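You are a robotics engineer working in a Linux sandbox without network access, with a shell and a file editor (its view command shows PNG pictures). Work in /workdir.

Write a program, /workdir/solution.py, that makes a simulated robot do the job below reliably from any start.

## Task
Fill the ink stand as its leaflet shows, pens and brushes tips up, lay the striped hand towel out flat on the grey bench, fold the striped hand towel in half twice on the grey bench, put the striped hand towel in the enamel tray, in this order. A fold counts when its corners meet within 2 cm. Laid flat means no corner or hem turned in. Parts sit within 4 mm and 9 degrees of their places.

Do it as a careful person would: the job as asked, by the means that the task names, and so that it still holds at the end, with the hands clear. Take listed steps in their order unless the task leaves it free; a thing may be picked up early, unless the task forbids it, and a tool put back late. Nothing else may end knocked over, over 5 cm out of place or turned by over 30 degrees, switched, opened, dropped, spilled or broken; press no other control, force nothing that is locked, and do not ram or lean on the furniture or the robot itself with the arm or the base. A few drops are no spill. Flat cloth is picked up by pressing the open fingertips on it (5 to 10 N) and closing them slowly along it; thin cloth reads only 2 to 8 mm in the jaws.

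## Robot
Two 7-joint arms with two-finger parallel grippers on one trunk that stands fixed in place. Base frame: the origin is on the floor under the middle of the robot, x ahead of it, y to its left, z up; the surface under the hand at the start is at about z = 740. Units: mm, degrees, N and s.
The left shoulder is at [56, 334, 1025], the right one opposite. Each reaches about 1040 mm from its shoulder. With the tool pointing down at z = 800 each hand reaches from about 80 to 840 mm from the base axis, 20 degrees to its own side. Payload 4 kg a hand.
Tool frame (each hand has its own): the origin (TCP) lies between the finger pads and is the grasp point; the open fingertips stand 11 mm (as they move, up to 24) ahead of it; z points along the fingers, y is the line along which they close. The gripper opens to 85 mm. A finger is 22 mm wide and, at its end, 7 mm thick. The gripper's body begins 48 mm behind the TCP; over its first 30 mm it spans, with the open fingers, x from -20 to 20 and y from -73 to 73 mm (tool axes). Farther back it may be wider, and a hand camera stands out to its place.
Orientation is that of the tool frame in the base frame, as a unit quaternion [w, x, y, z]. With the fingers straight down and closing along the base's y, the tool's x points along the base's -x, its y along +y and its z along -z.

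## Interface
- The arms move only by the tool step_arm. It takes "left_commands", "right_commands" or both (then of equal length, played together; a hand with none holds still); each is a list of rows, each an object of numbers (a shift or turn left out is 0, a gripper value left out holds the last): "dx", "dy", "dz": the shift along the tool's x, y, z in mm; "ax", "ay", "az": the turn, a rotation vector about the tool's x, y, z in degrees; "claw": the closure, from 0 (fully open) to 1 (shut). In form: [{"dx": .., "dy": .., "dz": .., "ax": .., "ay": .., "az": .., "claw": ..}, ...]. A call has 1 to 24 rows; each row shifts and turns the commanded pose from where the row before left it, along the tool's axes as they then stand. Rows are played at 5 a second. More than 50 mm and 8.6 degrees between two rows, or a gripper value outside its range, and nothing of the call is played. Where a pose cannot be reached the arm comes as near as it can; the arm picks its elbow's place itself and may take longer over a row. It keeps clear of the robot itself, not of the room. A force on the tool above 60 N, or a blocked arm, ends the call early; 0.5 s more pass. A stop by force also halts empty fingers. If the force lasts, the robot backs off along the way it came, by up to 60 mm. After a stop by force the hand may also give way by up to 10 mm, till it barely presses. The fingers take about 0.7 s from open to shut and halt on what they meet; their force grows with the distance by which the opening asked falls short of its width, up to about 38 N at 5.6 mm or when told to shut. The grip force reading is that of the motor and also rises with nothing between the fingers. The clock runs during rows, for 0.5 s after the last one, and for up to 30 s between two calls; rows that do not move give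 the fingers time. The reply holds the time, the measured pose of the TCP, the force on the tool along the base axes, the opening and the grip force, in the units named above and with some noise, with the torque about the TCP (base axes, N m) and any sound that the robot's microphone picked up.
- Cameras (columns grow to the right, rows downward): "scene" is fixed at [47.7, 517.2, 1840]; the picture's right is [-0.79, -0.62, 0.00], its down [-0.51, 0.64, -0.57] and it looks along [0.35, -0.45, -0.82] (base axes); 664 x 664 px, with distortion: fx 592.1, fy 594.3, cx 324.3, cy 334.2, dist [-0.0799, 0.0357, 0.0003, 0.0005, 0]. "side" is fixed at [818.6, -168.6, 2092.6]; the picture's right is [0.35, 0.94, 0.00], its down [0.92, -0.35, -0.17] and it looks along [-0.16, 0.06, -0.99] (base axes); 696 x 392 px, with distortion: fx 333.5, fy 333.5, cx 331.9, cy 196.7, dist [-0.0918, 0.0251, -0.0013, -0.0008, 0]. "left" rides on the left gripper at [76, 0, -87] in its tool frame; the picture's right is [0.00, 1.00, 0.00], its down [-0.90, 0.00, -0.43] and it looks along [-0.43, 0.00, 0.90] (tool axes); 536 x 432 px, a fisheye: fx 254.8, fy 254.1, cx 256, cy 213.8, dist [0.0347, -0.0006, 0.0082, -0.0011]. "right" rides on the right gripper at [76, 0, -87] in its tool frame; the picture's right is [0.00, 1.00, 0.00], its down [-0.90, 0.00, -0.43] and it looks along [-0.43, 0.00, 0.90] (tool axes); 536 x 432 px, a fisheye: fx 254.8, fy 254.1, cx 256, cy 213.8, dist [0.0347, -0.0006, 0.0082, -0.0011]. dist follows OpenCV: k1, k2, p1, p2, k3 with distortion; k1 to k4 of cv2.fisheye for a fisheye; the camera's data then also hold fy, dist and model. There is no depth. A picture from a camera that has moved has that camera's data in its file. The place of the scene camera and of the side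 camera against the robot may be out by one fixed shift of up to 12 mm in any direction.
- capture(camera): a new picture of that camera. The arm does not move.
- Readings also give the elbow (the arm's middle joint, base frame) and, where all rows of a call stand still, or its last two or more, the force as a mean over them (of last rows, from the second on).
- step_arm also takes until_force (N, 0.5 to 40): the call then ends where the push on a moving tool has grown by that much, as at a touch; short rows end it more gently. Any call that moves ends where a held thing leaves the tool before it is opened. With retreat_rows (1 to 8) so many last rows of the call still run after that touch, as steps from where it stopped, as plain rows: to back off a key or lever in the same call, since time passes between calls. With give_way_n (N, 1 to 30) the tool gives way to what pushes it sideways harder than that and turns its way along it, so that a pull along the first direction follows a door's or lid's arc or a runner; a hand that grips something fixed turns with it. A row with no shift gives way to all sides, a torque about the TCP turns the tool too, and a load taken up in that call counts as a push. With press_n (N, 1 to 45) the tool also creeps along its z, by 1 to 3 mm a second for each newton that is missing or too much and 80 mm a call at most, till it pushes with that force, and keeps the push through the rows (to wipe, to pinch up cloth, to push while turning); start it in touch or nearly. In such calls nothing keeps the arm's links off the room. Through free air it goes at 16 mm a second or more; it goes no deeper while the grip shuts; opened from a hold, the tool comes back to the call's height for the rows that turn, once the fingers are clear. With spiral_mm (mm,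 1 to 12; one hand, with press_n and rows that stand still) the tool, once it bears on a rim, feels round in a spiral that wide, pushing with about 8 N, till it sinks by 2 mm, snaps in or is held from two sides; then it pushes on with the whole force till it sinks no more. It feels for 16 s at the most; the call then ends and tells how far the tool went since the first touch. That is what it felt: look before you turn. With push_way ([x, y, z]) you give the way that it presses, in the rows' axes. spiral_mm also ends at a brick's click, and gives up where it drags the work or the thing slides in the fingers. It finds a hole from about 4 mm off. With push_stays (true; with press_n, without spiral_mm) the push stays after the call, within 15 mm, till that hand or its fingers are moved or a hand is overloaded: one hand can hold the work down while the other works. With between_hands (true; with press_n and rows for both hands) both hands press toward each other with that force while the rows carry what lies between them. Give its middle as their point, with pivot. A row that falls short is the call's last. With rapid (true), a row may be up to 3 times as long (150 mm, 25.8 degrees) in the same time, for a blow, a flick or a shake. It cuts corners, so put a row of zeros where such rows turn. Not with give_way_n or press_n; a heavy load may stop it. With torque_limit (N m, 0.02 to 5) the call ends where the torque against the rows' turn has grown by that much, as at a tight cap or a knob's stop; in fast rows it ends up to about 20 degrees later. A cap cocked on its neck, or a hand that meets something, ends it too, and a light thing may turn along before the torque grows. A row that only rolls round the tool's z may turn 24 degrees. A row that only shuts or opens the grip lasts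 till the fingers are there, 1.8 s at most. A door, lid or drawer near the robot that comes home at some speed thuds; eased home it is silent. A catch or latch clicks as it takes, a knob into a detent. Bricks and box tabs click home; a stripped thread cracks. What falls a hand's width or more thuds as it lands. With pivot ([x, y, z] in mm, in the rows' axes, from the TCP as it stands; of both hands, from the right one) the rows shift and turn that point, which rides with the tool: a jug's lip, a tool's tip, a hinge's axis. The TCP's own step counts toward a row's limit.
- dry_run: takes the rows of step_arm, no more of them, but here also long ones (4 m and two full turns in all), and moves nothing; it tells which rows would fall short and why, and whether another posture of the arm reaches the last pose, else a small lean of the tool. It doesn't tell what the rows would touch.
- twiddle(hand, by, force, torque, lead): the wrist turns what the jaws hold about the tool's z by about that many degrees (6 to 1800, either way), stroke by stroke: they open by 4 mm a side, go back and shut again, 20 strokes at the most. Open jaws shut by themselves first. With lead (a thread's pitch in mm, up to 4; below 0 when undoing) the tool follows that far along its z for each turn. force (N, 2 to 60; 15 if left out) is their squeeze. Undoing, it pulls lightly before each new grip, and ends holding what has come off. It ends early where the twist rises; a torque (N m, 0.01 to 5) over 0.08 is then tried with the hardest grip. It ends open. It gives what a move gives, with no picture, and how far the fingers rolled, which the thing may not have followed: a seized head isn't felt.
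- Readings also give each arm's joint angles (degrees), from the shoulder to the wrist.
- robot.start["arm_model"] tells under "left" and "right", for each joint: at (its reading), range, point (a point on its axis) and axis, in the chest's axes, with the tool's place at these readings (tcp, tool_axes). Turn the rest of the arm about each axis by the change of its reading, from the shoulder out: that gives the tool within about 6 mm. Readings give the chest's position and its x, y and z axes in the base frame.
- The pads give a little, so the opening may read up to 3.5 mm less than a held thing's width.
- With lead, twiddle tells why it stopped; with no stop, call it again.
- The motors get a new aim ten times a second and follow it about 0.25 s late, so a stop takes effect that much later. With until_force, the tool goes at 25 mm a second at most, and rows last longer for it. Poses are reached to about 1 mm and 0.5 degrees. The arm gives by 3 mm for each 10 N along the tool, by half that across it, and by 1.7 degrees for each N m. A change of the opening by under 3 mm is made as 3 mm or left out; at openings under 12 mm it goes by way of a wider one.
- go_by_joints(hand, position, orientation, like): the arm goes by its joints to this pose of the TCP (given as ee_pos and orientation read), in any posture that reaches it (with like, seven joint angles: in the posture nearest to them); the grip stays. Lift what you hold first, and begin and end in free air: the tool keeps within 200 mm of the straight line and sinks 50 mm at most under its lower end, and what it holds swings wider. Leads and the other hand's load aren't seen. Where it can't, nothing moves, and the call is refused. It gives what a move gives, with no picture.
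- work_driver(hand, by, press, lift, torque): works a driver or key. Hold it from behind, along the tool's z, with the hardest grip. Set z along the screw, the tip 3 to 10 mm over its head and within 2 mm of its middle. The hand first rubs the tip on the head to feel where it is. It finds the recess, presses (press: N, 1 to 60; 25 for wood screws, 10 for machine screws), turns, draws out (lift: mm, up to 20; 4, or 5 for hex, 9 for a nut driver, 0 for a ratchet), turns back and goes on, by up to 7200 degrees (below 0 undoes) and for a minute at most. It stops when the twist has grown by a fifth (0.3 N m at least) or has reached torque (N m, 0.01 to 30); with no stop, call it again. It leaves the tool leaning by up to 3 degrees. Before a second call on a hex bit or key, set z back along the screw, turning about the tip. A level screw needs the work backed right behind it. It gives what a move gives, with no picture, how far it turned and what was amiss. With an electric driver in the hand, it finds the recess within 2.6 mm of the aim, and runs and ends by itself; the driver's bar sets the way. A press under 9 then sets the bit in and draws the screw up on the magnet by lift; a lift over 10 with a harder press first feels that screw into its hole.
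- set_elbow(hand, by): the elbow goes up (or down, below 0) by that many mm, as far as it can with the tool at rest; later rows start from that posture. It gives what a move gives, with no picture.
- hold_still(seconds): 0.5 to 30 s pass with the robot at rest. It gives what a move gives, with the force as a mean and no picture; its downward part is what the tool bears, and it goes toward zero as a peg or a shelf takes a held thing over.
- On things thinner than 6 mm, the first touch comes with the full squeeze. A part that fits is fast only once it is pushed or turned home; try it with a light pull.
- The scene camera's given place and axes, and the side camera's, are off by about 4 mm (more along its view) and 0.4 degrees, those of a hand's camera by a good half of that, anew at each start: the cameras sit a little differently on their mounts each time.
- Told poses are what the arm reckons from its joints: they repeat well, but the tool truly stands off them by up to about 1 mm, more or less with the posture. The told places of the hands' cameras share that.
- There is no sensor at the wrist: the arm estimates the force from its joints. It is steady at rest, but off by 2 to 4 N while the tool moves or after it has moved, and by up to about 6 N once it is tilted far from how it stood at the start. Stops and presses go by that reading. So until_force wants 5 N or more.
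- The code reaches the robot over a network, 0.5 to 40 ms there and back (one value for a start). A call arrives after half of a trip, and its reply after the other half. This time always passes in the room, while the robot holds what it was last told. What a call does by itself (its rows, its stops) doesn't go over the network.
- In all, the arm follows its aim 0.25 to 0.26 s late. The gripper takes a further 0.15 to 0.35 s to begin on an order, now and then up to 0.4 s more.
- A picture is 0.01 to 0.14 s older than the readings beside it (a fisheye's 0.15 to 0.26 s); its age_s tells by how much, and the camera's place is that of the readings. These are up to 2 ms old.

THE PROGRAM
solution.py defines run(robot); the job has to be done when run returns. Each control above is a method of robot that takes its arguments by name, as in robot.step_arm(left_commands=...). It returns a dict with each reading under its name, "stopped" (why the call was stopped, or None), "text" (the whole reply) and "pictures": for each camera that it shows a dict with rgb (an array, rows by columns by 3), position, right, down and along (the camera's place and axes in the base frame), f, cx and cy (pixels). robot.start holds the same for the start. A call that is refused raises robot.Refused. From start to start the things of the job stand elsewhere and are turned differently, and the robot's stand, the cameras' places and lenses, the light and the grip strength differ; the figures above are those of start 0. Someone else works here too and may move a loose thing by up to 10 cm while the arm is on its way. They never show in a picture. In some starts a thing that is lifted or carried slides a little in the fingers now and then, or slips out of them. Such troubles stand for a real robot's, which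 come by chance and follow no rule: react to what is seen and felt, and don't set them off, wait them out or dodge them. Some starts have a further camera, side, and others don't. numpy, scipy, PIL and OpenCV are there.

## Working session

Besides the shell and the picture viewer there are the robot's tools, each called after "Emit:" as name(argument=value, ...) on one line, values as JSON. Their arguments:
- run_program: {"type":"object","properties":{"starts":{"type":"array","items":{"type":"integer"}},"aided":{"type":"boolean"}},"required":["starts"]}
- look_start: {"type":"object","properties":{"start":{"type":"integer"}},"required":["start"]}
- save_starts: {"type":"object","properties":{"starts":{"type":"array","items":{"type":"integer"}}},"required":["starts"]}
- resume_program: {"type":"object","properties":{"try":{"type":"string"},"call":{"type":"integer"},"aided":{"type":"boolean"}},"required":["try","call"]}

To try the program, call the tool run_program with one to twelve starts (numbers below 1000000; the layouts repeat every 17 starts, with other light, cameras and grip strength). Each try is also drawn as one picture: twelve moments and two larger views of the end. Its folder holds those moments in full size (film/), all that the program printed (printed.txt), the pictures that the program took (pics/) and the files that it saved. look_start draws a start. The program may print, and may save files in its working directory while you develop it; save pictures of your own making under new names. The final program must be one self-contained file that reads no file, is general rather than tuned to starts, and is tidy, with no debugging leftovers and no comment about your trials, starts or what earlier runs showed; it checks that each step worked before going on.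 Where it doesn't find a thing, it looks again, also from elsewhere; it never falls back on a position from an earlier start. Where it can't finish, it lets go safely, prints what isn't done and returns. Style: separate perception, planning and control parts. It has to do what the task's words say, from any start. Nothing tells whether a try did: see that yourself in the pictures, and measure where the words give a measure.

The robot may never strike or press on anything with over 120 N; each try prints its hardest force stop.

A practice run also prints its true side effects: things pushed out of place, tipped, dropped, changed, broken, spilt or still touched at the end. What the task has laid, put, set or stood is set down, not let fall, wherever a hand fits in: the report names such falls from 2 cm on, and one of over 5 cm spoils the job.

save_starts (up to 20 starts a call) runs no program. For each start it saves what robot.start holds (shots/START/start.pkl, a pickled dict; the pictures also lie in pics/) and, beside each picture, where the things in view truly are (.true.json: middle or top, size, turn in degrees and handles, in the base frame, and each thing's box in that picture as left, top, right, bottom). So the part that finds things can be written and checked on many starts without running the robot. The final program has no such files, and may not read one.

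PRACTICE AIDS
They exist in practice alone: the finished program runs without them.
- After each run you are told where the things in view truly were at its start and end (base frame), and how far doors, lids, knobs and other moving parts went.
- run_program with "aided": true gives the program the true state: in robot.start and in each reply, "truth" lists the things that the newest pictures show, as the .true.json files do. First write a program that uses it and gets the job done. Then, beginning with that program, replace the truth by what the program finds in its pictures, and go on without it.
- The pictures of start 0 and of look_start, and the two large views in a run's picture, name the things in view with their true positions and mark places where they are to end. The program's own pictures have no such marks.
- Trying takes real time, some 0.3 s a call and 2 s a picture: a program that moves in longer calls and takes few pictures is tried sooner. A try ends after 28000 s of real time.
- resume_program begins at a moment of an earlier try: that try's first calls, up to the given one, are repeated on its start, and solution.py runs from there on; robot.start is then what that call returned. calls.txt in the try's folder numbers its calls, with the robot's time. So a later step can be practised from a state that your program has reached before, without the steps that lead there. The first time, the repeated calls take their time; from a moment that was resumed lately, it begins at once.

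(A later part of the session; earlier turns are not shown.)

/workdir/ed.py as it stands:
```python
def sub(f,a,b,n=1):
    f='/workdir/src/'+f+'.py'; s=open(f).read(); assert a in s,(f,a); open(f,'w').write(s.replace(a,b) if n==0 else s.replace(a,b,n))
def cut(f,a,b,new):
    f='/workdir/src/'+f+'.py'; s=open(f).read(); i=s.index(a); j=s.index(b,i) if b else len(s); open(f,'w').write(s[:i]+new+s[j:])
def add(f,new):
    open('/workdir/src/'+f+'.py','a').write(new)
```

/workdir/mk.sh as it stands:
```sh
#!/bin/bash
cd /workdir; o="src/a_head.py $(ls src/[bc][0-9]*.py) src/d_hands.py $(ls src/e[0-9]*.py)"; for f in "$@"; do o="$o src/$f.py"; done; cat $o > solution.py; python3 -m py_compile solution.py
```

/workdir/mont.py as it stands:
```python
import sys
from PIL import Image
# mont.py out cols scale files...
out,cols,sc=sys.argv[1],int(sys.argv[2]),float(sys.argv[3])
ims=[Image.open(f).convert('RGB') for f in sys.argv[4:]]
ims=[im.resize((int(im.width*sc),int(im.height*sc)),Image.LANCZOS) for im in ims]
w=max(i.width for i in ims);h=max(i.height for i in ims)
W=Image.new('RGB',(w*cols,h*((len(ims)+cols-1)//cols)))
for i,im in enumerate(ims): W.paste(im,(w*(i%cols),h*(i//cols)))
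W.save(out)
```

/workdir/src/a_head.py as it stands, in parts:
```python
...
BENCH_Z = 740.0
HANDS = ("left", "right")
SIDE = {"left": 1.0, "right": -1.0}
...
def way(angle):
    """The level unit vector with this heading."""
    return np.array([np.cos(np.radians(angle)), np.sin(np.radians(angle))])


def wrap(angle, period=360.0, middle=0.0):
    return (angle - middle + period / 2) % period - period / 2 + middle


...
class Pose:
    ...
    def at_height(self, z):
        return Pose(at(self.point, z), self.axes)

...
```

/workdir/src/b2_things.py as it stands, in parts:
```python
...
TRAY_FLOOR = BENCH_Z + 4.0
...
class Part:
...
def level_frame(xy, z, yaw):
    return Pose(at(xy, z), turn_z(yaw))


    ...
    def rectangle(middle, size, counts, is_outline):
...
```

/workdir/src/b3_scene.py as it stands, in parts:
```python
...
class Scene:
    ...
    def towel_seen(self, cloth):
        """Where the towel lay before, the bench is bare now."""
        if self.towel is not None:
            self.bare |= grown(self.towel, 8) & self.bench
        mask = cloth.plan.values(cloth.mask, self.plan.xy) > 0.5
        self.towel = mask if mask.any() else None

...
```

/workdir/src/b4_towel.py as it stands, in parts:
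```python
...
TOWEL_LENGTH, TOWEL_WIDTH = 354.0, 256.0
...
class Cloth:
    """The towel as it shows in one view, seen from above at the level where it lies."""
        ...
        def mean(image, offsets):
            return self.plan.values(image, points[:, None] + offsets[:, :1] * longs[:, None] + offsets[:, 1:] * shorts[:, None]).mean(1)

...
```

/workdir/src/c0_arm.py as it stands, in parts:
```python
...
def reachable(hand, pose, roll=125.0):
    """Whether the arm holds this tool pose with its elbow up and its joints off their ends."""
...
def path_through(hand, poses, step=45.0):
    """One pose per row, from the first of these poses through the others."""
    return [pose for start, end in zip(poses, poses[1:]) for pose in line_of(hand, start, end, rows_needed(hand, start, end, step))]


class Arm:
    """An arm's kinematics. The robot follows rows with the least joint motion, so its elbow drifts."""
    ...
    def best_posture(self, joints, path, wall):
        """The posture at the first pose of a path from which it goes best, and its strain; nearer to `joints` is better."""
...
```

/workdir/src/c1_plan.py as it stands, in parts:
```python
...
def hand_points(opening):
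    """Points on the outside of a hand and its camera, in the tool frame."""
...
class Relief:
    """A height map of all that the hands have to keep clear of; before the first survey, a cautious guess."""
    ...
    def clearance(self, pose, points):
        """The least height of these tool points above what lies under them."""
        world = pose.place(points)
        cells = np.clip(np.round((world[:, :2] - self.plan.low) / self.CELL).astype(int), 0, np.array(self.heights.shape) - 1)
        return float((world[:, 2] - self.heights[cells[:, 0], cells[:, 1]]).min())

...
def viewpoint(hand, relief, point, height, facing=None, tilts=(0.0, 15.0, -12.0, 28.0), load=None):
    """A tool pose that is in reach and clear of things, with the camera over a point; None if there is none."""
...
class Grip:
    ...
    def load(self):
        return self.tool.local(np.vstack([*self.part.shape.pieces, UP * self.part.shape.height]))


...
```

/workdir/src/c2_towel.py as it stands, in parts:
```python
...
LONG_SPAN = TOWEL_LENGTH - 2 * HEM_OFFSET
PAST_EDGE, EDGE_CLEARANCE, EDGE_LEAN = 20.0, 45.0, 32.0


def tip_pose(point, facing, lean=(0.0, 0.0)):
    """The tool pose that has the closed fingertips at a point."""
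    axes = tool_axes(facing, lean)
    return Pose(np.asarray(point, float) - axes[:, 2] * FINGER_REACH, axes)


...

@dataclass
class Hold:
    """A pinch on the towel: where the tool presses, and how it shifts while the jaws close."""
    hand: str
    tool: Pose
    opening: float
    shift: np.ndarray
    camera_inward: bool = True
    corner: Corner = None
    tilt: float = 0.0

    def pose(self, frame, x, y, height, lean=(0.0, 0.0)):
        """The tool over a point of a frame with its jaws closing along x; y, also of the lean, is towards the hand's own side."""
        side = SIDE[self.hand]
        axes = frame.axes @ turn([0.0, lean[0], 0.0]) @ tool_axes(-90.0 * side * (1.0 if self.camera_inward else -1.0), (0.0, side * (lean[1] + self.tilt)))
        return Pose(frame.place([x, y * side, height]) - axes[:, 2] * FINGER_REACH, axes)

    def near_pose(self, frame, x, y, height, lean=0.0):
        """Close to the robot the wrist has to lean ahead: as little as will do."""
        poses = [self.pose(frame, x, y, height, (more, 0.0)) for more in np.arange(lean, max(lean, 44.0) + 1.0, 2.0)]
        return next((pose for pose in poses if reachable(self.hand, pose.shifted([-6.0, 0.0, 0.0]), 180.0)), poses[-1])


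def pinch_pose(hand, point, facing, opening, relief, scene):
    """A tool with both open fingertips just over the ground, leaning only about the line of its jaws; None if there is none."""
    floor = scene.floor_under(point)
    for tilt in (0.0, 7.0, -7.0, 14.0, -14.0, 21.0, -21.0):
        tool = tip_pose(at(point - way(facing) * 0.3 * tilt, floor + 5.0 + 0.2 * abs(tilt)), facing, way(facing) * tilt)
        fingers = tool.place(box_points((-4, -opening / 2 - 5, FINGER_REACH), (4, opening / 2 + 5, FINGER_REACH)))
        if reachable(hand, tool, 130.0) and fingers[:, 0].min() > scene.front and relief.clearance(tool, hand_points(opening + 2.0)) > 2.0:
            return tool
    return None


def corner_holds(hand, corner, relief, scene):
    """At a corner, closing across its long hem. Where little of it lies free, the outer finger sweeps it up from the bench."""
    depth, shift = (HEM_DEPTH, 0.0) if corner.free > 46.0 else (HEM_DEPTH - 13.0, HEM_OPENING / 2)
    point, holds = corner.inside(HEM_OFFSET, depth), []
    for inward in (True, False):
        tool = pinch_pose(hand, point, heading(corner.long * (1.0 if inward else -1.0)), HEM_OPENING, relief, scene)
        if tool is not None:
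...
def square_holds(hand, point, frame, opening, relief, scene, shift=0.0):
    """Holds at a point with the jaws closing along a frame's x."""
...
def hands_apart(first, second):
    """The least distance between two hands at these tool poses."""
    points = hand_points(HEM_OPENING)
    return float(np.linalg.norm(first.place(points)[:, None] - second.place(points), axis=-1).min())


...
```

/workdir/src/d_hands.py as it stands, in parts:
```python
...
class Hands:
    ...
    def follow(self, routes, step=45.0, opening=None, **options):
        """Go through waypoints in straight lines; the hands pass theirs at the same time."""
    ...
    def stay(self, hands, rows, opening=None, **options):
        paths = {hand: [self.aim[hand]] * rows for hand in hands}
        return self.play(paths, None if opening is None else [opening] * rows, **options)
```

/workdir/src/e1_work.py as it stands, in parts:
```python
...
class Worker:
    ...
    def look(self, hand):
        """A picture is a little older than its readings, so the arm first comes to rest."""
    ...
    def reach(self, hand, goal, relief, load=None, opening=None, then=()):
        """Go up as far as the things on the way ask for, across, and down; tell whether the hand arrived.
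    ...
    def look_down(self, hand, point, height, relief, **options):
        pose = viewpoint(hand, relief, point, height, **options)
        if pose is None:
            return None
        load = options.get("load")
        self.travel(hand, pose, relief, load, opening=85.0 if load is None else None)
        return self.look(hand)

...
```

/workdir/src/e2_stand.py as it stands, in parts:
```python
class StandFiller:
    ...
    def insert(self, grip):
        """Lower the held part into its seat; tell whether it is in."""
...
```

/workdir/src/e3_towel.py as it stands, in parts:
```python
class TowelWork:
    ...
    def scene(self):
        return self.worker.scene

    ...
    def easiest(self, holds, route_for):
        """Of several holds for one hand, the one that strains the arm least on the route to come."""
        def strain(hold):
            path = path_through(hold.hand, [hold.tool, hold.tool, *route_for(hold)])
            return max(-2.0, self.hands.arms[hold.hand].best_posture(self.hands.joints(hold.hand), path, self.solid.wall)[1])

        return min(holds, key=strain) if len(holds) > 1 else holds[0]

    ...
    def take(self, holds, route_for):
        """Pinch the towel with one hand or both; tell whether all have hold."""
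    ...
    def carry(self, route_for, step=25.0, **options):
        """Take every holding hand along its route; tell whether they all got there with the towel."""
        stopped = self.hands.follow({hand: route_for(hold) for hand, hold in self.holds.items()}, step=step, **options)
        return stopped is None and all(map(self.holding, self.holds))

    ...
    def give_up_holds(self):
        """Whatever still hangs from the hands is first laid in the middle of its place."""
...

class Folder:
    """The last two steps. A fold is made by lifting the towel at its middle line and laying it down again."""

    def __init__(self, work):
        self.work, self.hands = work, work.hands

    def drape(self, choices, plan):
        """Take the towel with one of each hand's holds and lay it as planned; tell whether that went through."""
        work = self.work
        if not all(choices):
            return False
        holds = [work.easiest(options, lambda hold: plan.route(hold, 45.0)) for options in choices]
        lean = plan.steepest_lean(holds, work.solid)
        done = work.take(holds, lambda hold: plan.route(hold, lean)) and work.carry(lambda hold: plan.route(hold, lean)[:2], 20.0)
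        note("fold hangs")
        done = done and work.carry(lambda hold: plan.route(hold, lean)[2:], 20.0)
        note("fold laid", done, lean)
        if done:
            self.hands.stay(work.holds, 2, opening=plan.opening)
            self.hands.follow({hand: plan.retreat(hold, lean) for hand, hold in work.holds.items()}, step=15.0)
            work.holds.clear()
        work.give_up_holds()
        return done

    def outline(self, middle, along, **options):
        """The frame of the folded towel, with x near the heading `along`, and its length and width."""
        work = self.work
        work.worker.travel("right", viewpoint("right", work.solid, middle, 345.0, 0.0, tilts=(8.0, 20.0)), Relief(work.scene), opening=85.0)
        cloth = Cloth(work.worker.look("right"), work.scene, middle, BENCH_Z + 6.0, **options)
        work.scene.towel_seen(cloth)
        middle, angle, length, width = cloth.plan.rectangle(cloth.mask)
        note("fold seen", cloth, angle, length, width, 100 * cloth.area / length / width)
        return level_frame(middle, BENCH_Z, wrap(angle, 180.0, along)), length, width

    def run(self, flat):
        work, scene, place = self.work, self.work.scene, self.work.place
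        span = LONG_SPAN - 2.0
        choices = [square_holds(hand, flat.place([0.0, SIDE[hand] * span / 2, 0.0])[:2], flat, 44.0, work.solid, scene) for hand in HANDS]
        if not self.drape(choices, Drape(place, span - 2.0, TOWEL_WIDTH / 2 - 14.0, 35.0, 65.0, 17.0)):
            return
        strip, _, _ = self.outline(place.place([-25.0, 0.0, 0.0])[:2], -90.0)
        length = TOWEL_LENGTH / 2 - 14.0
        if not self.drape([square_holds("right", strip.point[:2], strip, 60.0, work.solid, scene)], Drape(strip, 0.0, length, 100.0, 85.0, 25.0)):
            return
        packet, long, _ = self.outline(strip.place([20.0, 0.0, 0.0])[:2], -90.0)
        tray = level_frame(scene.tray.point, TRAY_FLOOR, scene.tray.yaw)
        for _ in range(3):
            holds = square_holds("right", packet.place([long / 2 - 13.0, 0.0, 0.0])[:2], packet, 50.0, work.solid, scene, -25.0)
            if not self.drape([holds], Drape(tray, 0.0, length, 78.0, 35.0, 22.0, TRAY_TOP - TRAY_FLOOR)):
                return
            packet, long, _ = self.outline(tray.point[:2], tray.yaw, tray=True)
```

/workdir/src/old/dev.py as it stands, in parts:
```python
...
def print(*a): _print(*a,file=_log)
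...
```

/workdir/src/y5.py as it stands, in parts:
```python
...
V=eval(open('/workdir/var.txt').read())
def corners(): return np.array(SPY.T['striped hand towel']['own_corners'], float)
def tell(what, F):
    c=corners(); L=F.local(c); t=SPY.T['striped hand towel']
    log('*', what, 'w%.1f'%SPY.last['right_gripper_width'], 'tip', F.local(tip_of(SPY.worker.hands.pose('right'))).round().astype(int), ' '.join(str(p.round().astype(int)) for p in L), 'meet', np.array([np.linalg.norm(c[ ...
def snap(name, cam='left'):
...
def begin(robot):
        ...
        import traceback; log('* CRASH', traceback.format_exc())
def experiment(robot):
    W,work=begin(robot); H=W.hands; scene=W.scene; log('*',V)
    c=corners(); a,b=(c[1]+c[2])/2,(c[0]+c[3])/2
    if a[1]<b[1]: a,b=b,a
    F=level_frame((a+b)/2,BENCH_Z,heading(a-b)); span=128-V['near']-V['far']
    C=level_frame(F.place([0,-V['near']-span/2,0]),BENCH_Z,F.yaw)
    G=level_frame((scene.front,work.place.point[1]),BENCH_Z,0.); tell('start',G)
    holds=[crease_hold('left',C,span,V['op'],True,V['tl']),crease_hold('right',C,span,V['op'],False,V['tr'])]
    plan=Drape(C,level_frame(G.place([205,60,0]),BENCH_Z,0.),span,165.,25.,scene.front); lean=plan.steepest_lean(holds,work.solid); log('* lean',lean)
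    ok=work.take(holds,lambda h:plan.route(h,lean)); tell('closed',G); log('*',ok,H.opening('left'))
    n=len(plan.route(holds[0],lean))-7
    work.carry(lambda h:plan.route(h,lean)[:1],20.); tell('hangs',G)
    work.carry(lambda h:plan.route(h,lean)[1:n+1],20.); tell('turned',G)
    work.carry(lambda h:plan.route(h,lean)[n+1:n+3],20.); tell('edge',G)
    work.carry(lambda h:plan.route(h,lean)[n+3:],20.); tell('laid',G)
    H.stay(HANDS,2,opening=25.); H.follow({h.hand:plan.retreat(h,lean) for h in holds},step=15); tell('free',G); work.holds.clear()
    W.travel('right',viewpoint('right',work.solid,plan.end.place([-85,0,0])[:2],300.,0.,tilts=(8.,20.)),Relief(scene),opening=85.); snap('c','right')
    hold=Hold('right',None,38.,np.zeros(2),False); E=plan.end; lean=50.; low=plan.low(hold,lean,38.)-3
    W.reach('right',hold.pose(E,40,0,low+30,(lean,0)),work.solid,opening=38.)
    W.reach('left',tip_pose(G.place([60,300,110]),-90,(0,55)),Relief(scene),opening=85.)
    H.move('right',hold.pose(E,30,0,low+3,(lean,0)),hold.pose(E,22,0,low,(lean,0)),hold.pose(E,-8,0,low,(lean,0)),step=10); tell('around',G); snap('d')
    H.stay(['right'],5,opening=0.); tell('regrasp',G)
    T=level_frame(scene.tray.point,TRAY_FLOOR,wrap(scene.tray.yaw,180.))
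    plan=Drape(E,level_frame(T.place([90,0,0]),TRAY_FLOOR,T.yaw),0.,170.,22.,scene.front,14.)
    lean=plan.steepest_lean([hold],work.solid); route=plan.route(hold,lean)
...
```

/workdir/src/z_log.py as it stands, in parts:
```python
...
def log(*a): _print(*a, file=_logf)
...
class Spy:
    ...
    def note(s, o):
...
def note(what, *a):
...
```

View /workdir/v/m.png

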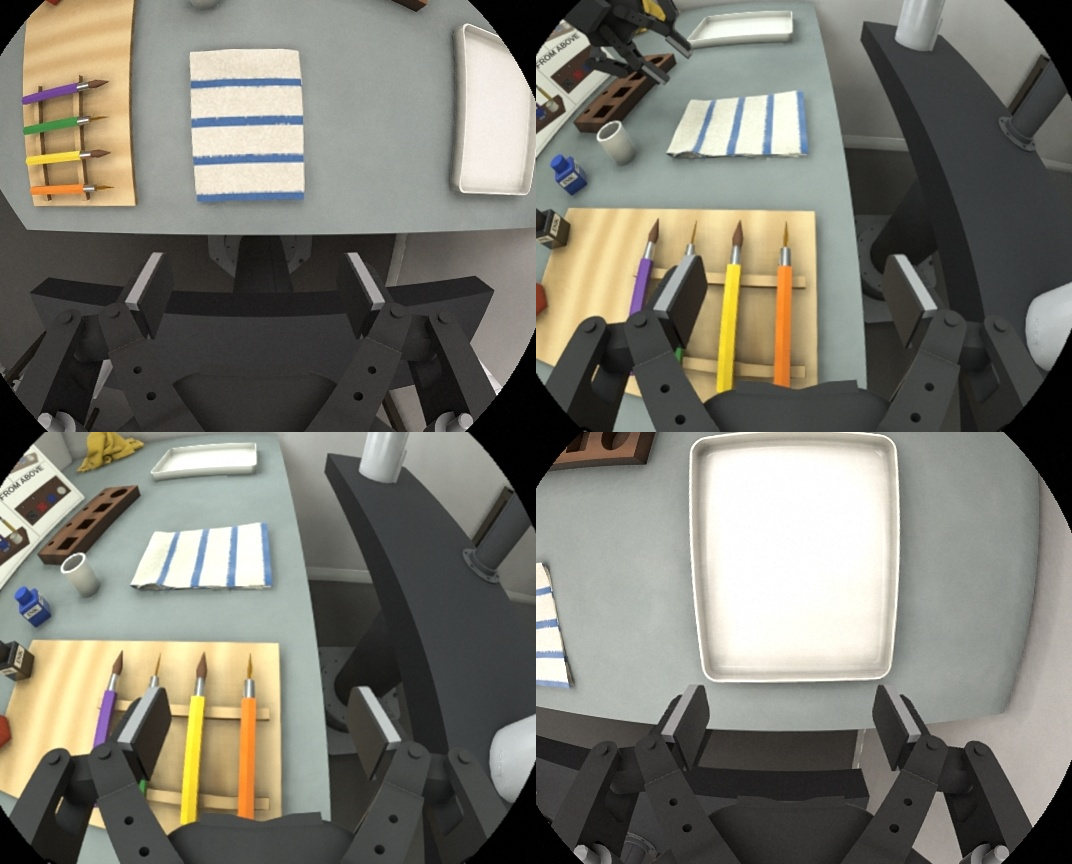

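```bash
cd /workdir; cat > /tmp/e1.py <<'EOF'
import sys; sys.path.insert(0,'/workdir')
from ed import *
cut('c2_towel','@dataclass\nclass Drape',None,'''@dataclass
class Drape:
    """How to lift the towel by a crease and lay it down again so that its tail cannot tuck under.

    The tail is lowered beyond the bench's front edge and drawn over it. `start` and `end` are frames
    with their origin in the middle of the crease and y along it; the hands are `span` apart.
    """
    start: Pose
    end: Pose
    span: float
    length: float
    opening: float
    lean: float
    front: float

    def low(self, hold):
        """The height of the fingertips' middle when the lower one is just over the ground."""
        return 4.0 + (self.opening / 2 + 7.0) * np.sin(np.radians(self.lean)) + 0.1 * hold.tilt

    def route(self, hold):
        half, low, clear = self.span / 2, self.low(hold), self.length + 28.0
        slope = np.tan(np.radians(self.end.yaw))
        edge = level_frame((self.front, self.end.point[1] - slope * (self.end.point[0] - self.front)), BENCH_Z, 0.0)
        outside, swing = edge.place([-EDGE_CLEARANCE, 0.0, 0.0]), wrap(-self.start.yaw)
        shares = np.linspace(0.0, 1.0, 2 + int(abs(swing) / 25.0))[:-1]
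        turning = [level_frame(self.start.point + (outside - self.start.point) * share, BENCH_Z, self.start.yaw + swing * share) for share in shares]
        radius = 0.75 * self.length - 22.0
        arc = [(-EDGE_CLEARANCE, clear), (-EDGE_CLEARANCE, radius), (0.0, radius), *(way(angle) * radius for angle in (60.0, 35.0))]
        return [*(hold.pose(frame, 0.0, half, clear, (EDGE_LEAN * share, 0.0)) for frame, share in zip(turning, shares)),
                *(hold.pose(edge, x, half + slope * SIDE[hold.hand] * max(x, 0.0), height, (EDGE_LEAN, 0.0)) for x, height in arc),
                hold.pose(self.end, -20.0, half, low + 14.0, (self.lean, 0.0)), hold.pose(self.end, 0.0, half, low, (self.lean, 0.0))]

    def retreat(self, hold):
        """Off the crease along the fingers without lifting it, then up."""
        ahead, up = np.sin(np.radians(self.lean)) * 36.0, np.cos(np.radians(self.lean)) * 24.0
        return [hold.pose(self.end, ahead, self.span / 2, self.low(hold) + up, (0.8 * self.lean, 0.0)),
                hold.pose(self.end, 1.2 * ahead, self.span / 2, self.low(hold) + 75.0, (0.5 * self.lean, 0.0))]

    def spare(self, holds, relief):
        """The room that the hands have at the end, in mm; far below 0 if it is out of reach."""
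        body = hand_points(self.opening)
        body = body[body[:, 2] < 0.0]
        return min(relief.clearance(pose, body) if reachable(hold.hand, pose, 135.0) else -500.0
                   for hold in holds for pose in self.route(hold)[-2:] + self.retreat(hold))


def best_drape(plans, holds, relief):
    """The first of these plans that leaves the hands room, or else the least cramped."""
    return max(plans, key=lambda plan: min(6.0, plan.spare(holds, relief)))


def crease_holds(crease, span, relief):
    """Both hands on the short crease of the second fold, tilted away from each other."""
    choices = []
    for tilts in ((21.0, 14.0), (27.0, 8.0), (15.0, 20.0), (33.0, 2.0)):
        holds = [Hold(hand, None, 50.0, np.zeros(2), hand == "left", None, tilt) for hand, tilt in zip(HANDS, tilts)]
        for hold in holds:
            hold.tool = hold.pose(crease, 0.0, span / 2, 5.0 + 0.1 * hold.tilt)
        choices.append(holds)
    body = hand_points(50.0)
    body = body[body[:, 2] < 0.0]
    return max(choices, key=lambda holds: min(8.0, *(relief.clearance(hold.tool, body) - 500.0 * (not reachable(hold.hand, hold.tool)) for hold in holds)))


def packet_holds(crease, floor):
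    """On the folded towel: one finger pins all layers while the other comes over the ground and sweeps the crease up to it."""
    holds = [Hold("right", None, PACKET_OPENING, -crease.axes[:2, 0] * PACKET_OPENING / 2, inward) for inward in (False, True)]
    for hold in holds:
        hold.tool = hold.pose(crease.at_height(floor), 4.0 - PACKET_OPENING / 2, 0.0, 6.0, (PACKET_LEAN, 0.0))
    return [hold for hold in holds if reachable("right", hold.tool, 135.0)]
''')
sub('c2_towel','PAST_EDGE, EDGE_CLEARANCE, EDGE_LEAN = 20.0, 45.0, 32.0\n','PAST_EDGE, EDGE_CLEARANCE, EDGE_LEAN = 20.0, 45.0, 32.0\nPACKET_OPENING, PACKET_LEAN = 52.0, 5.0\n')
cut('e3_towel','class Folder',None,'''class Folder:
    """The last two steps. A fold is made by lifting the towel at its middle line and laying it down again."""

    def __init__(self, work):
        self.work, self.hands = work, work.hands

    def drape(self, choices, plans):
        """Take the towel with one of each hand's holds and lay it down by the best of the plans; tell whether that went through."""
        work = self.work
        if not all(choices):
            return False
        holds = [work.easiest(options, best_drape(plans, options[:1], work.solid).route) for options in choices]
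        plan = best_drape(plans, holds, work.solid)
        done = work.take(holds, plan.route) and work.carry(lambda hold: plan.route(hold)[:-7], 20.0)
        note("fold hangs")
        done = done and work.carry(lambda hold: plan.route(hold)[-7:], 20.0)
        note("fold laid", done, plan.lean, plan.end, plan.spare(holds, work.solid))
        if done:
            self.hands.stay(work.holds, 2, opening=plan.opening)
            self.hands.follow({hand: plan.retreat(hold) for hand, hold in work.holds.items()}, step=15.0)
            work.holds.clear()
        work.give_up_holds()
        return done

    def outline(self, middle, along):
        """The frame of the folded towel, with x along its long side near the heading `along`, its length and its width."""
        work = self.work
        work.worker.look_down("right", middle, 345.0, Relief(work.scene), facing=0.0, tilts=(8.0, 20.0))
        cloth = Cloth(work.worker.look("right"), work.scene, middle, BENCH_Z + 5.0)
        work.scene.towel_seen(cloth)
        middle, angle, length, width = cloth.plan.rectangle(cloth.mask)
        note("fold seen", cloth, angle, length, width, 100 * cloth.area / length / width)
        return level_frame(middle, BENCH_Z, wrap(angle, 180.0, along)), length, width

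    def fold_once(self, flat):
        """Along the towel's length, with the crease away from the robot."""
        work, front, place = self.work, self.work.scene.front, self.work.place
        span = LONG_SPAN - 2.0
        choices = [square_holds(hand, flat.place([0.0, SIDE[hand] * span / 2, 0.0])[:2], flat, 44.0, work.solid, work.scene) for hand in HANDS]
        ahead = max(front + 155.0, 385.0) - place.point[0]
        plans = [Drape(flat, level_frame(place.place([ahead - less, 0.0, 0.0]), BENCH_Z, place.yaw), span - 2.0, 114.0, 17.0, lean, front)
                 for lean in (43.0, 36.0, 29.0, 22.0) for less in (0.0, 20.0)]
        return self.drape(choices, plans) and self.outline(place.place([ahead - 50.0, 0.0, 0.0])[:2], 90.0)

    def fold_again(self, strip, width):
        """Across the strip; the hands turn it in the air, so that this crease too ends away from the robot."""
        work, front = self.work, self.work.scene.front
        span = TOWEL_WIDTH / 2 - 34.0
        crease = level_frame(strip.place([0.0, 15.0 + span / 2 - width / 2, 0.0]), BENCH_Z, strip.yaw)
        holds = crease_holds(crease, span, work.solid)
        plans = [Drape(crease, level_frame((front + ahead, work.place.point[1] + aside), BENCH_Z, 0.0), span, 165.0, 25.0, lean, front)
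                 for lean in (36.0, 29.0, 22.0, 15.0) for ahead in (200.0, 185.0) for aside in (30.0, -20.0, 75.0, -70.0)]
        return self.drape([[hold] for hold in holds], plans) and self.outline(np.array([front + 120.0, work.place.point[1]]), 0.0)

    def put_in_tray(self, packet, length):
        work, tray = self.work, self.work.scene.tray
        crease = level_frame(packet.place([length / 2, 0.0, 0.0]), BENCH_Z, packet.yaw)
        held = level_frame(crease.place([4.0 - PACKET_OPENING, 0.0, 0.0]), BENCH_Z, packet.yaw)
        yaw = wrap(tray.yaw, 180.0)
        end = level_frame(tray.point[:2] + way(yaw) * 48.0, TRAY_FLOOR, yaw)
        return self.drape([packet_holds(crease, BENCH_Z)], [Drape(held, end, 0.0, 140.0, 50.0, 0.0, work.scene.front)])
''')
s=open('/workdir/src/y5.py').read()
i=s.index('def experiment')
s=s[:i]+'''def experiment(robot):
    W,work=begin(robot); H=W.hands; scene=W.scene; log('*',V); globals().update(V.get('g',{}))
    F=Folder(work); c=corners(); G=level_frame((scene.front,work.place.point[1]),BENCH_Z,0.)
    strip,l,w=F.outline(c.mean(0)[:2]+[60,0],90.)
    packet,l,w=F.fold_again(strip,w); tell('packet',G)
    W.reach('left',tip_pose(G.place([120,260,80]),-90,(0,60)),Relief(scene),opening=85.); W.PARKED=dict(W.PARKED,left=H.aim['left'])
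    pinch=W.pinch
    def spy(*a,**k):
        snap('a'); r=pinch(*a,**k); tell('pinched',G); snap('b'); return r
    W.pinch=spy; carry=work.carry; names=iter('cd')
    def spy2(*a,**k):
        r=carry(*a,**k); snap(next(names)); return r
    work.carry=spy2
    F.put_in_tray(packet,l); T=level_frame(scene.tray.point,TRAY_FLOOR,wrap(scene.tray.yaw,180.)); tell('free',T)
    W.reach('right',viewpoint('right',work.solid,T.point[:2],250.,0.,tilts=(8.,20.)),work.solid,opening=85.); snap('e','right')
    W.reach('right',tip_pose(T.place([-40,110,80]),-90,(0,25)),work.solid,opening=85.); snap('f','right')
'''
open('/workdir/src/y5.py','w').write(s)
EOF
python3 /tmp/e1.py; echo "{}" > var.txt; ./mk.sh z_log y5
```

```text
(no output)
```

Emit:
resume_program(try="024_start32", call=77, aided=true)

```text
start 32: the program ran to its end; ended at 262 s after 50 calls; force stops 0; side effects: none; picture: runs/030_start32/film.png
truly, at the start (base frame, mm): ink stand middle [677.0, -92.0, 753.0], turned -103.0 degrees; black ink bottle middle [648.0, 216.0, 776.0], turned -166.0 degrees; red ink bottle middle [654.0, 301.0, 776.0], turned 132.0 degrees; blue ink bottle middle [670.0, 128.0, 767.0], turned 129.0 degrees; rinsing pot middle [595.0, 82.0, 766.0], turned 118.0 degrees; green dip pen middle [452.0, 270.0, 764.0], turned -1.0 degrees; orange dip pen middle [366.0, 270.0, 764.0], turned -1.0 degrees; purple ink brush middle [495.0, 269.0, 764.0], turned -1.0 degrees; yellow ink brush middle [409.0, 270.0, 764.0], turned -1.0 degrees; striped hand towel middle [549.0, -81.0, 761.0], its own corners [[499.0, -171.0, 743.0], [492.0, -28.0, 741.0], [521.0, -72.0, 787.0], [620.0, -167.0, 778.0]], 26% lying open; grey bench top [686.0, -66.0, 740.0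], turned -90.0 degrees; towel tray top [484.0, -349.0, 744.0], turned -89.0 degrees; pen board middle [498.0, 269.0, 749.0], turned -91.0 degrees; enamel tray middle [484.0, -349.0, 752.0], turned -89.0 degrees
truly, at the end (base frame, mm): ink stand middle [677.0, -92.0, 753.0], turned -103.0 degrees; black ink bottle middle [648.0, 216.0, 776.0], turned -166.0 degrees; red ink bottle middle [654.0, 301.0, 776.0], turned 132.0 degrees; blue ink bottle middle [670.0, 128.0, 767.0], turned 129.0 degrees; rinsing pot middle [595.0, 82.0, 766.0], turned 118.0 degrees; green dip pen middle [452.0, 270.0, 764.0], turned -1.0 degrees; orange dip pen middle [366.0, 270.0, 764.0], turned -1.0 degrees; purple ink brush middle [495.0, 269.0, 764.0], turned -1.0 degrees; yellow ink brush middle [409.0, 270.0, 764.0], turned -1.0 degrees; striped hand towel middle [471.0, -345.0, 750.0], its own corners [[392.0, -296.0, 749.0], [375.0, -291.0, 745.0], [389.0, -263.0, 745.0], [383.0, -314.0, 749.0]], 28% lying open; grey bench top [686.0, -66.0, 740.0], turned -90.0 degrees; towel tray top [484.0, -349.0, 744.0], turned -89.0 degrees; pen board middle [498.0, 269.0, 749.0], turned -91.0 degrees; enamel tray middle [484.0, -349.0, 752.0], turned -89.0 degrees
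```

```bash
cd /workdir; d=runs/030_start32; grep -v strain $d/log.txt | cut -c1-200 | grep -v ' cap ' | tail -42; python3 mont.py v/m.png 3 0.9 $d/[a-f].jpg
```

```text
  #11 t183 R 5 [483.4 -36.5 763.8] w51.2 F [-2.1 -1.6  9.6] {'press_n': 9.0} 
  #12 t191 L 9 [379.4 -42.3 768.8] w3.9 F [-0.1  1.8  9.3] {'press_n': 9.0} 
  #12 t191 R 9 [483.7 -34.9 767.2] w5.3 F [-2.5 -0.2 10.8] {'press_n': 9.0} 
  #13 t193 L 4 [378.6 -41.7 769.1] w3.9 F [0.6 0.3 3.3] {'press_n': 3.0} 
  #13 t193 R 4 [484.  -35.5 767.6] w4.8 F [-2.2  0.4  3.8] {'press_n': 3.0} 
  #14 t194 L 1 [377.1 -40.9 778.7] w3.9 F [1.5 1.9 1. ]  
  #14 t194 R 1 [483.7 -36.6 777.6] w3.1 F [-1.6  0.4 -1.7]  
* #14 t194 took {'left': (3.9, None), 'right': (3.1, None)} l->c1:146 r->c1:183 | open 0.45 top 33 z [2 3 1 1]
  #15 t199 L 24 [284.7   2.5 953.4] w3.9 F [-1.5  0.7 -0.1]  
  #15 t199 R 24 [325.9 -97.4 954.5] w3.1 F [-2.3  2.7  0.9]  
* #15 t199 fold hangs meet [10 21 13  5 12 20] | open 0.07 top 210 z [34 44 24 27]
  #16 t205 L 24 [474.1  -2.5 793.9] w3.9 F [-1.3 -0.3  2.1]  
  #16 t205 R 24 [ 475.4 -110.8  794.8] w3.1 F [-3.7  0.7 -0.4]  
  #17 t206 L 3 [510.8  -2.6 775.2] w3.9 F [-0.6  3.1  1.1]  
  #17 t206 R 3 [ 511.8 -110.5  776.2] w3.1 F [-3.8 -2.3  1.8]  
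* #17 t206 fold laid True 36.0 [498.  -57.4] 0.0 22.6 meet [ 5 20 18  6  5 23] | open 0.25 top 31 z [5 1 1 4]
  #18 t207 L 2 [511.3  -2.4 775.5] w24.9 F [-0.7  2.7  2.1]  
  #18 t207 R 2 [ 511.8 -110.5  776.2] w25.2 F [-3.5 -3.6  1.6]  
  #19 t209 L 6 [530.7  -1.1 854.5] w24.9 F [ 0.8  1.5 -1. ]  
  #19 t209 R 6 [ 530.2 -110.3  854.2] w25.2 F [-0.8 -0.3  0.9]  
  #20 t212 L 13 [ 380.5  492.1 1078.3] w24.9 F [0.1 0.7 0.9]  
  #21 t216 R 15 [354.5 -37.3 989.3] w85.1 F [-1.6 -2.6 -0.1]  
* #25 t218 fold seen area 0.26 0.0 182.0 140.0 92.3 meet [ 5 21 19  6  5 24] | open 0.27 top 22 z [5 1 1 4]
* packet w85.1 tip [ 60   0 225] [42 48  5] [58 58  1] [39 49  1] [39 43  4] meet [ 5 21 19  6  5 24] top 22 0.27
  #26 t222 L 15 [418.9 242.9 831. ] w85.1 F [ 0.3  1.  -2.1]  
  #27 t225 R 14 [497.8 -47.1 845.6] w52.4 F [-1.7 -0.3  0.8]  
  #30 t230 R 2 [497.8 -47.1 770.3] w52.4 F [-0.8 -3.4  0.7] {'until_force': 10.0} 
  #31 t231 R 5 [497.8 -47.2 762.4] w52.9 F [-1.4 -3.1  7.4] {'press_n': 9.0} 
  #32 t234 R 9 [473.6 -46.1 766.7] w3.6 F [-1.2 -0.8 10.6] {'press_n': 9.0} 
  #33 t234 R 1 [470.5 -46.8 772.8] w3.6 F [-3.  -0.3  1.2]  
* pinched w3.6 tip [171  -9   9] [31 34  5] [45 46  1] [27 35  1] [29 28  4] meet [ 6 21 18  7  5 24] top 44 0.22
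* #35 t235 took {'right': (3.6, None)} r->c1:138 | open 0.22 top 44 z [5 1 1 4]
  #36 t238 R 8 [469.6 -46.9 932.2] w3.6 F [-1.7 -0.1 -1.2]  
* #38 t238 fold hangs meet [21 26 24 40 27 22] | open 0.07 top 200 z [39 15 25 26]
  #39 t244 R 24 [ 265.5 -349.   843.6] w3.6 F [-2.  -0.2  0.6]  
  #40 t248 R 17 [ 530.4 -344.4  774.5] w3.9 F [-5.6 -0.4  6. ]  
* #42 t249 fold laid True 0.0 [ 531.7 -343.9] 1.1 44.6 meet [18 31 17 51 34 24] | open 0.26 top 46 z [10  5  5  9]
  #43 t251 R 2 [ 531.2 -344.1  775.8] w49.6 F [-1.5 -1.   1.1]  
  #44 t253 R 6 [ 531.9 -344.6  848. ] w49.6 F [-0.4 -1.9  0.2]  
* free w49.6 tip [48 -1 80] [-91  51   5] [-108   56    1] [-93  84   1] [-100   33    5] meet [20 31 18 51 33 24] top 34 0.28
  #45 t256 R 12 [ 420.6 -345.4  893.8] w85.1 F [-0.8 -1.8  0.1]  
  #48 t260 R 14 [ 441.3 -225.6  846. ] w85.1 F [-2.6 -0.1  0.9]  
```

View /workdir/v/m.png

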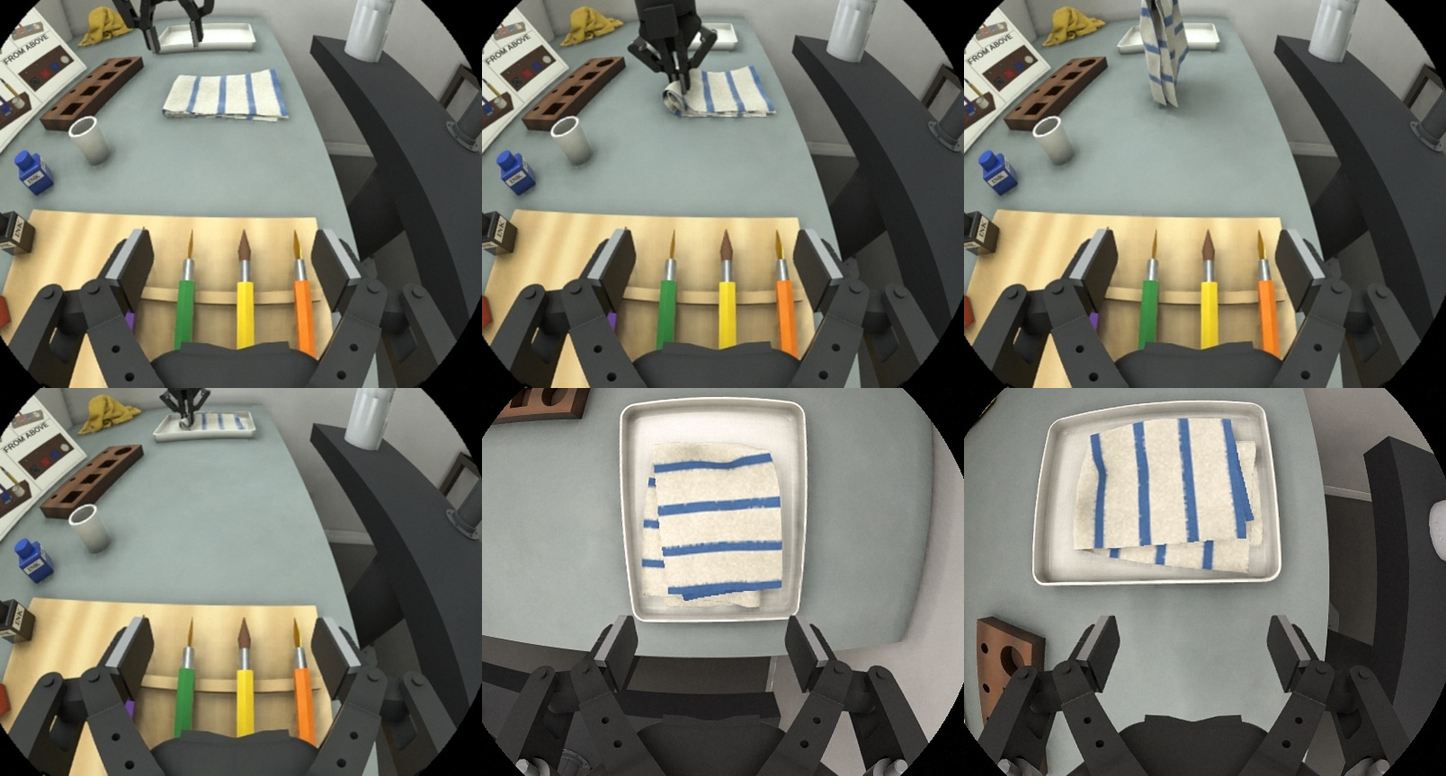

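```bash
cd /workdir
cat > /tmp/t.py <<'EOF'
exec(open('/workdir/tl.py').read())
st=pickle.load(open('/workdir/shots/1/start.pkl','rb'))
arms={h:Arm(st,h) for h in HANDS}
C=level_frame((400,-100),740,90.)
for tl,tr in ((21,14),(28,14),(28,20),(35,8),(35,14),(24,24)):
    L=Hold('left',None,50,0,True,None,tl); R=Hold('right',None,50,0,False,None,tr)
    print(tl,tr,'%.0f'%hands_apart(L.pose(C,0,86,48),R.pose(C,0,0,90)),'%.0f'%hands_apart(L.pose(C,0,86,100),R.pose(C,0,0,90)))
for front in (196,306):
  for y in (-120,-90,-60,-20,40):
    out=[]
    for psi in (35,42,50):
      for inw in (True,False):
        h=Hold('right',None,56,0,inw); E=level_frame((front,y),740,0.)
        r=[h.pose(E,0,0,60,(-psi,0)),h.pose(E,10,0,0,(-psi,0)),h.pose(E,0,0,20,(-psi,0)),h.pose(E,60,0,200,(0,0))]
        p,s=arms['right'].best_posture(np.array(st['right_joint angles']),path_through('right',[r[0]]+r),-700)
        out.append('%d%s:%d %.0f'%(psi,'io'[not inw],reachable('right',r[1],135),s))
    print(front,y,out,p)
EOF
python3 /tmp/t.py; python3 - <<'EOF'
import json,glob
for s in range(17):
    T={t['name']:t for f in glob.glob('/workdir/shots/%d/pics/*.true.json'%s) for t in (lambda d: d if isinstance(d,list) else d.get('things',d.get('truth')))(json.load(open(f)))}
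    g=lambda n,k:T[n].get(k) if n in T else None
    print(s,g('grey bench','top'),g('pen board','centre'),g('enamel tray','centre'),g('enamel tray','yaw'),g('ink stand','centre'),g('ink stand','yaw'))
EOF
```

```text
21 14 29 24
28 14 43 40
28 20 54 53
35 8 44 42
35 14 55 56
24 24 51 51
196 -120 ['35i:0 19', '35o:0 19', '42i:0 18', '42o:0 17', '50i:0 17', '50o:0 16'] [ 82.03  63.46 -55.22 143.92  70.72  90.13  59.96]
196 -90 ['35i:0 8', '35o:0 8', '42i:0 7', '42o:0 7', '50i:1 6', '50o:0 6'] [ 78.32  62.99 -55.78 139.07  72.73  93.04  67.27]
196 -60 ['35i:1 -3', '35o:0 -1', '42i:1 -3', '42o:0 -1', '50i:1 -4', '50o:0 -1'] [  82.63   55.04  -43.9   134.45 -106.44  -82.8  -102.42]
196 -20 ['35i:1 -8', '35o:0 -2', '42i:1 -8', '42o:0 -2', '50i:1 -8', '50o:0 -2'] [  80.36   55.32  -43.79  127.68 -105.17  -84.89  -94.81]
196 40 ['35i:1 -6', '35o:0 -2', '42i:1 -6', '42o:0 -1', '50i:1 -6', '50o:0 -1'] [  78.88   56.55  -43.04  117.09 -103.56  -87.11  -84.48]
306 -120 ['35i:0 18', '35o:0 18', '42i:0 20', '42o:0 20', '50i:0 21', '50o:0 21'] [ 56.58  64.55 -54.01 149.78  89.55  97.2   71.12]
306 -90 ['35i:0 7', '35o:0 8', '42i:0 9', '42o:0 10', '50i:0 9', '50o:0 13'] [ 54.73  63.45 -55.16 144.19  90.28  97.46  78.76]
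306 -60 ['35i:1 -3', '35o:0 -2', '42i:1 -2', '42o:0 -1', '50i:1 -1', '50o:0 -1'] [ 60.83  55.14 -43.64 139.04 -89.09 -84.55 -94.83]
306 -20 ['35i:1 -6', '35o:0 -2', '42i:1 -6', '42o:0 -2', '50i:1 -6', '50o:0 -1'] [ 60.67  55.07 -43.84 131.74 -89.85 -84.59 -87.37]
306 40 ['35i:1 -5', '35o:0 -1', '42i:1 -5', '42o:0 -1', '50i:1 -5', '50o:0 -1'] [ 61.8   56.03 -43.3  120.64 -90.83 -84.72 -77.57]
0 [636.0, -66.0, 740.0] [446.0, 264.0, 749.0] [411.0, -347.0, 752.0] -81.0 [611.0, -91.0, 753.0] -88.0
1 [586.0, -166.0, 740.0] [402.0, 171.0, 749.0] [360.0, -486.0, 752.0] -107.0 [559.0, -173.0, 753.0] -97.0
2 [586.0, -116.0, 740.0] [396.0, 214.0, 749.0] [396.0, -401.0, 752.0] -91.0 [582.0, -105.0, 753.0] -89.0
3 [586.0, -116.0, 740.0] [396.0, 214.0, 749.0] [356.0, -422.0, 752.0] -91.0 [569.0, -115.0, 753.0] -81.0
4 [636.0, -116.0, 740.0] [446.0, 214.0, 749.0] [410.0, -418.0, 752.0] -106.0 [629.0, -116.0, 753.0] -87.0
5 [586.0, -116.0, 740.0] [396.0, 214.0, 749.0] [364.0, -427.0, 752.0] -93.0 [595.0, -133.0, 753.0] -91.0
6 [586.0, -116.0, 740.0] [396.0, 214.0, 749.0] [385.0, -402.0, 752.0] -105.0 [588.0, -126.0, 753.0] -93.0
7 [586.0, -216.0, 740.0] [396.0, 114.0, 749.0] [376.0, -530.0, 752.0] -92.0 [574.0, -222.0, 753.0] -86.0
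8 [686.0, -116.0, 740.0] [496.0, 214.0, 749.0] [465.0, -421.0, 752.0] -87.0 [689.0, -97.0, 753.0] -109.0
9 [586.0, -216.0, 740.0] [396.0, 114.0, 749.0] [384.0, -496.0, 752.0] -101.0 [560.0, -227.0, 753.0] -87.0
10 [586.0, -116.0, 740.0] [396.0, 214.0, 749.0] [401.0, -427.0, 752.0] -98.0 [568.0, -124.0, 753.0] -103.0
11 [586.0, -116.0, 740.0] [396.0, 214.0, 749.0] [357.0, -412.0, 752.0] -80.0 [573.0, -140.0, 753.0] -103.0
12 [636.0, -166.0, 740.0] [446.0, 164.0, 749.0] [419.0, -461.0, 752.0] -103.0 [623.0, -165.0, 753.0] -69.0
13 [586.0, -166.0, 740.0] [396.0, 164.0, 749.0] None None [580.0, -144.0, 753.0] -93.0
14 [586.0, -116.0, 740.0] [396.0, 214.0, 749.0] [365.0, -411.0, 752.0] -93.0 [558.0, -126.0, 753.0] -83.0
15 [686.0, -66.0, 740.0] [498.0, 269.0, 749.0] [484.0, -349.0, 752.0] -89.0 [677.0, -92.0, 753.0] -103.0
16 [586.0, -116.0, 740.0] [396.0, 214.0, 749.0] [362.0, -401.0, 752.0] -92.0 [594.0, -109.0, 753.0] -92.0
```

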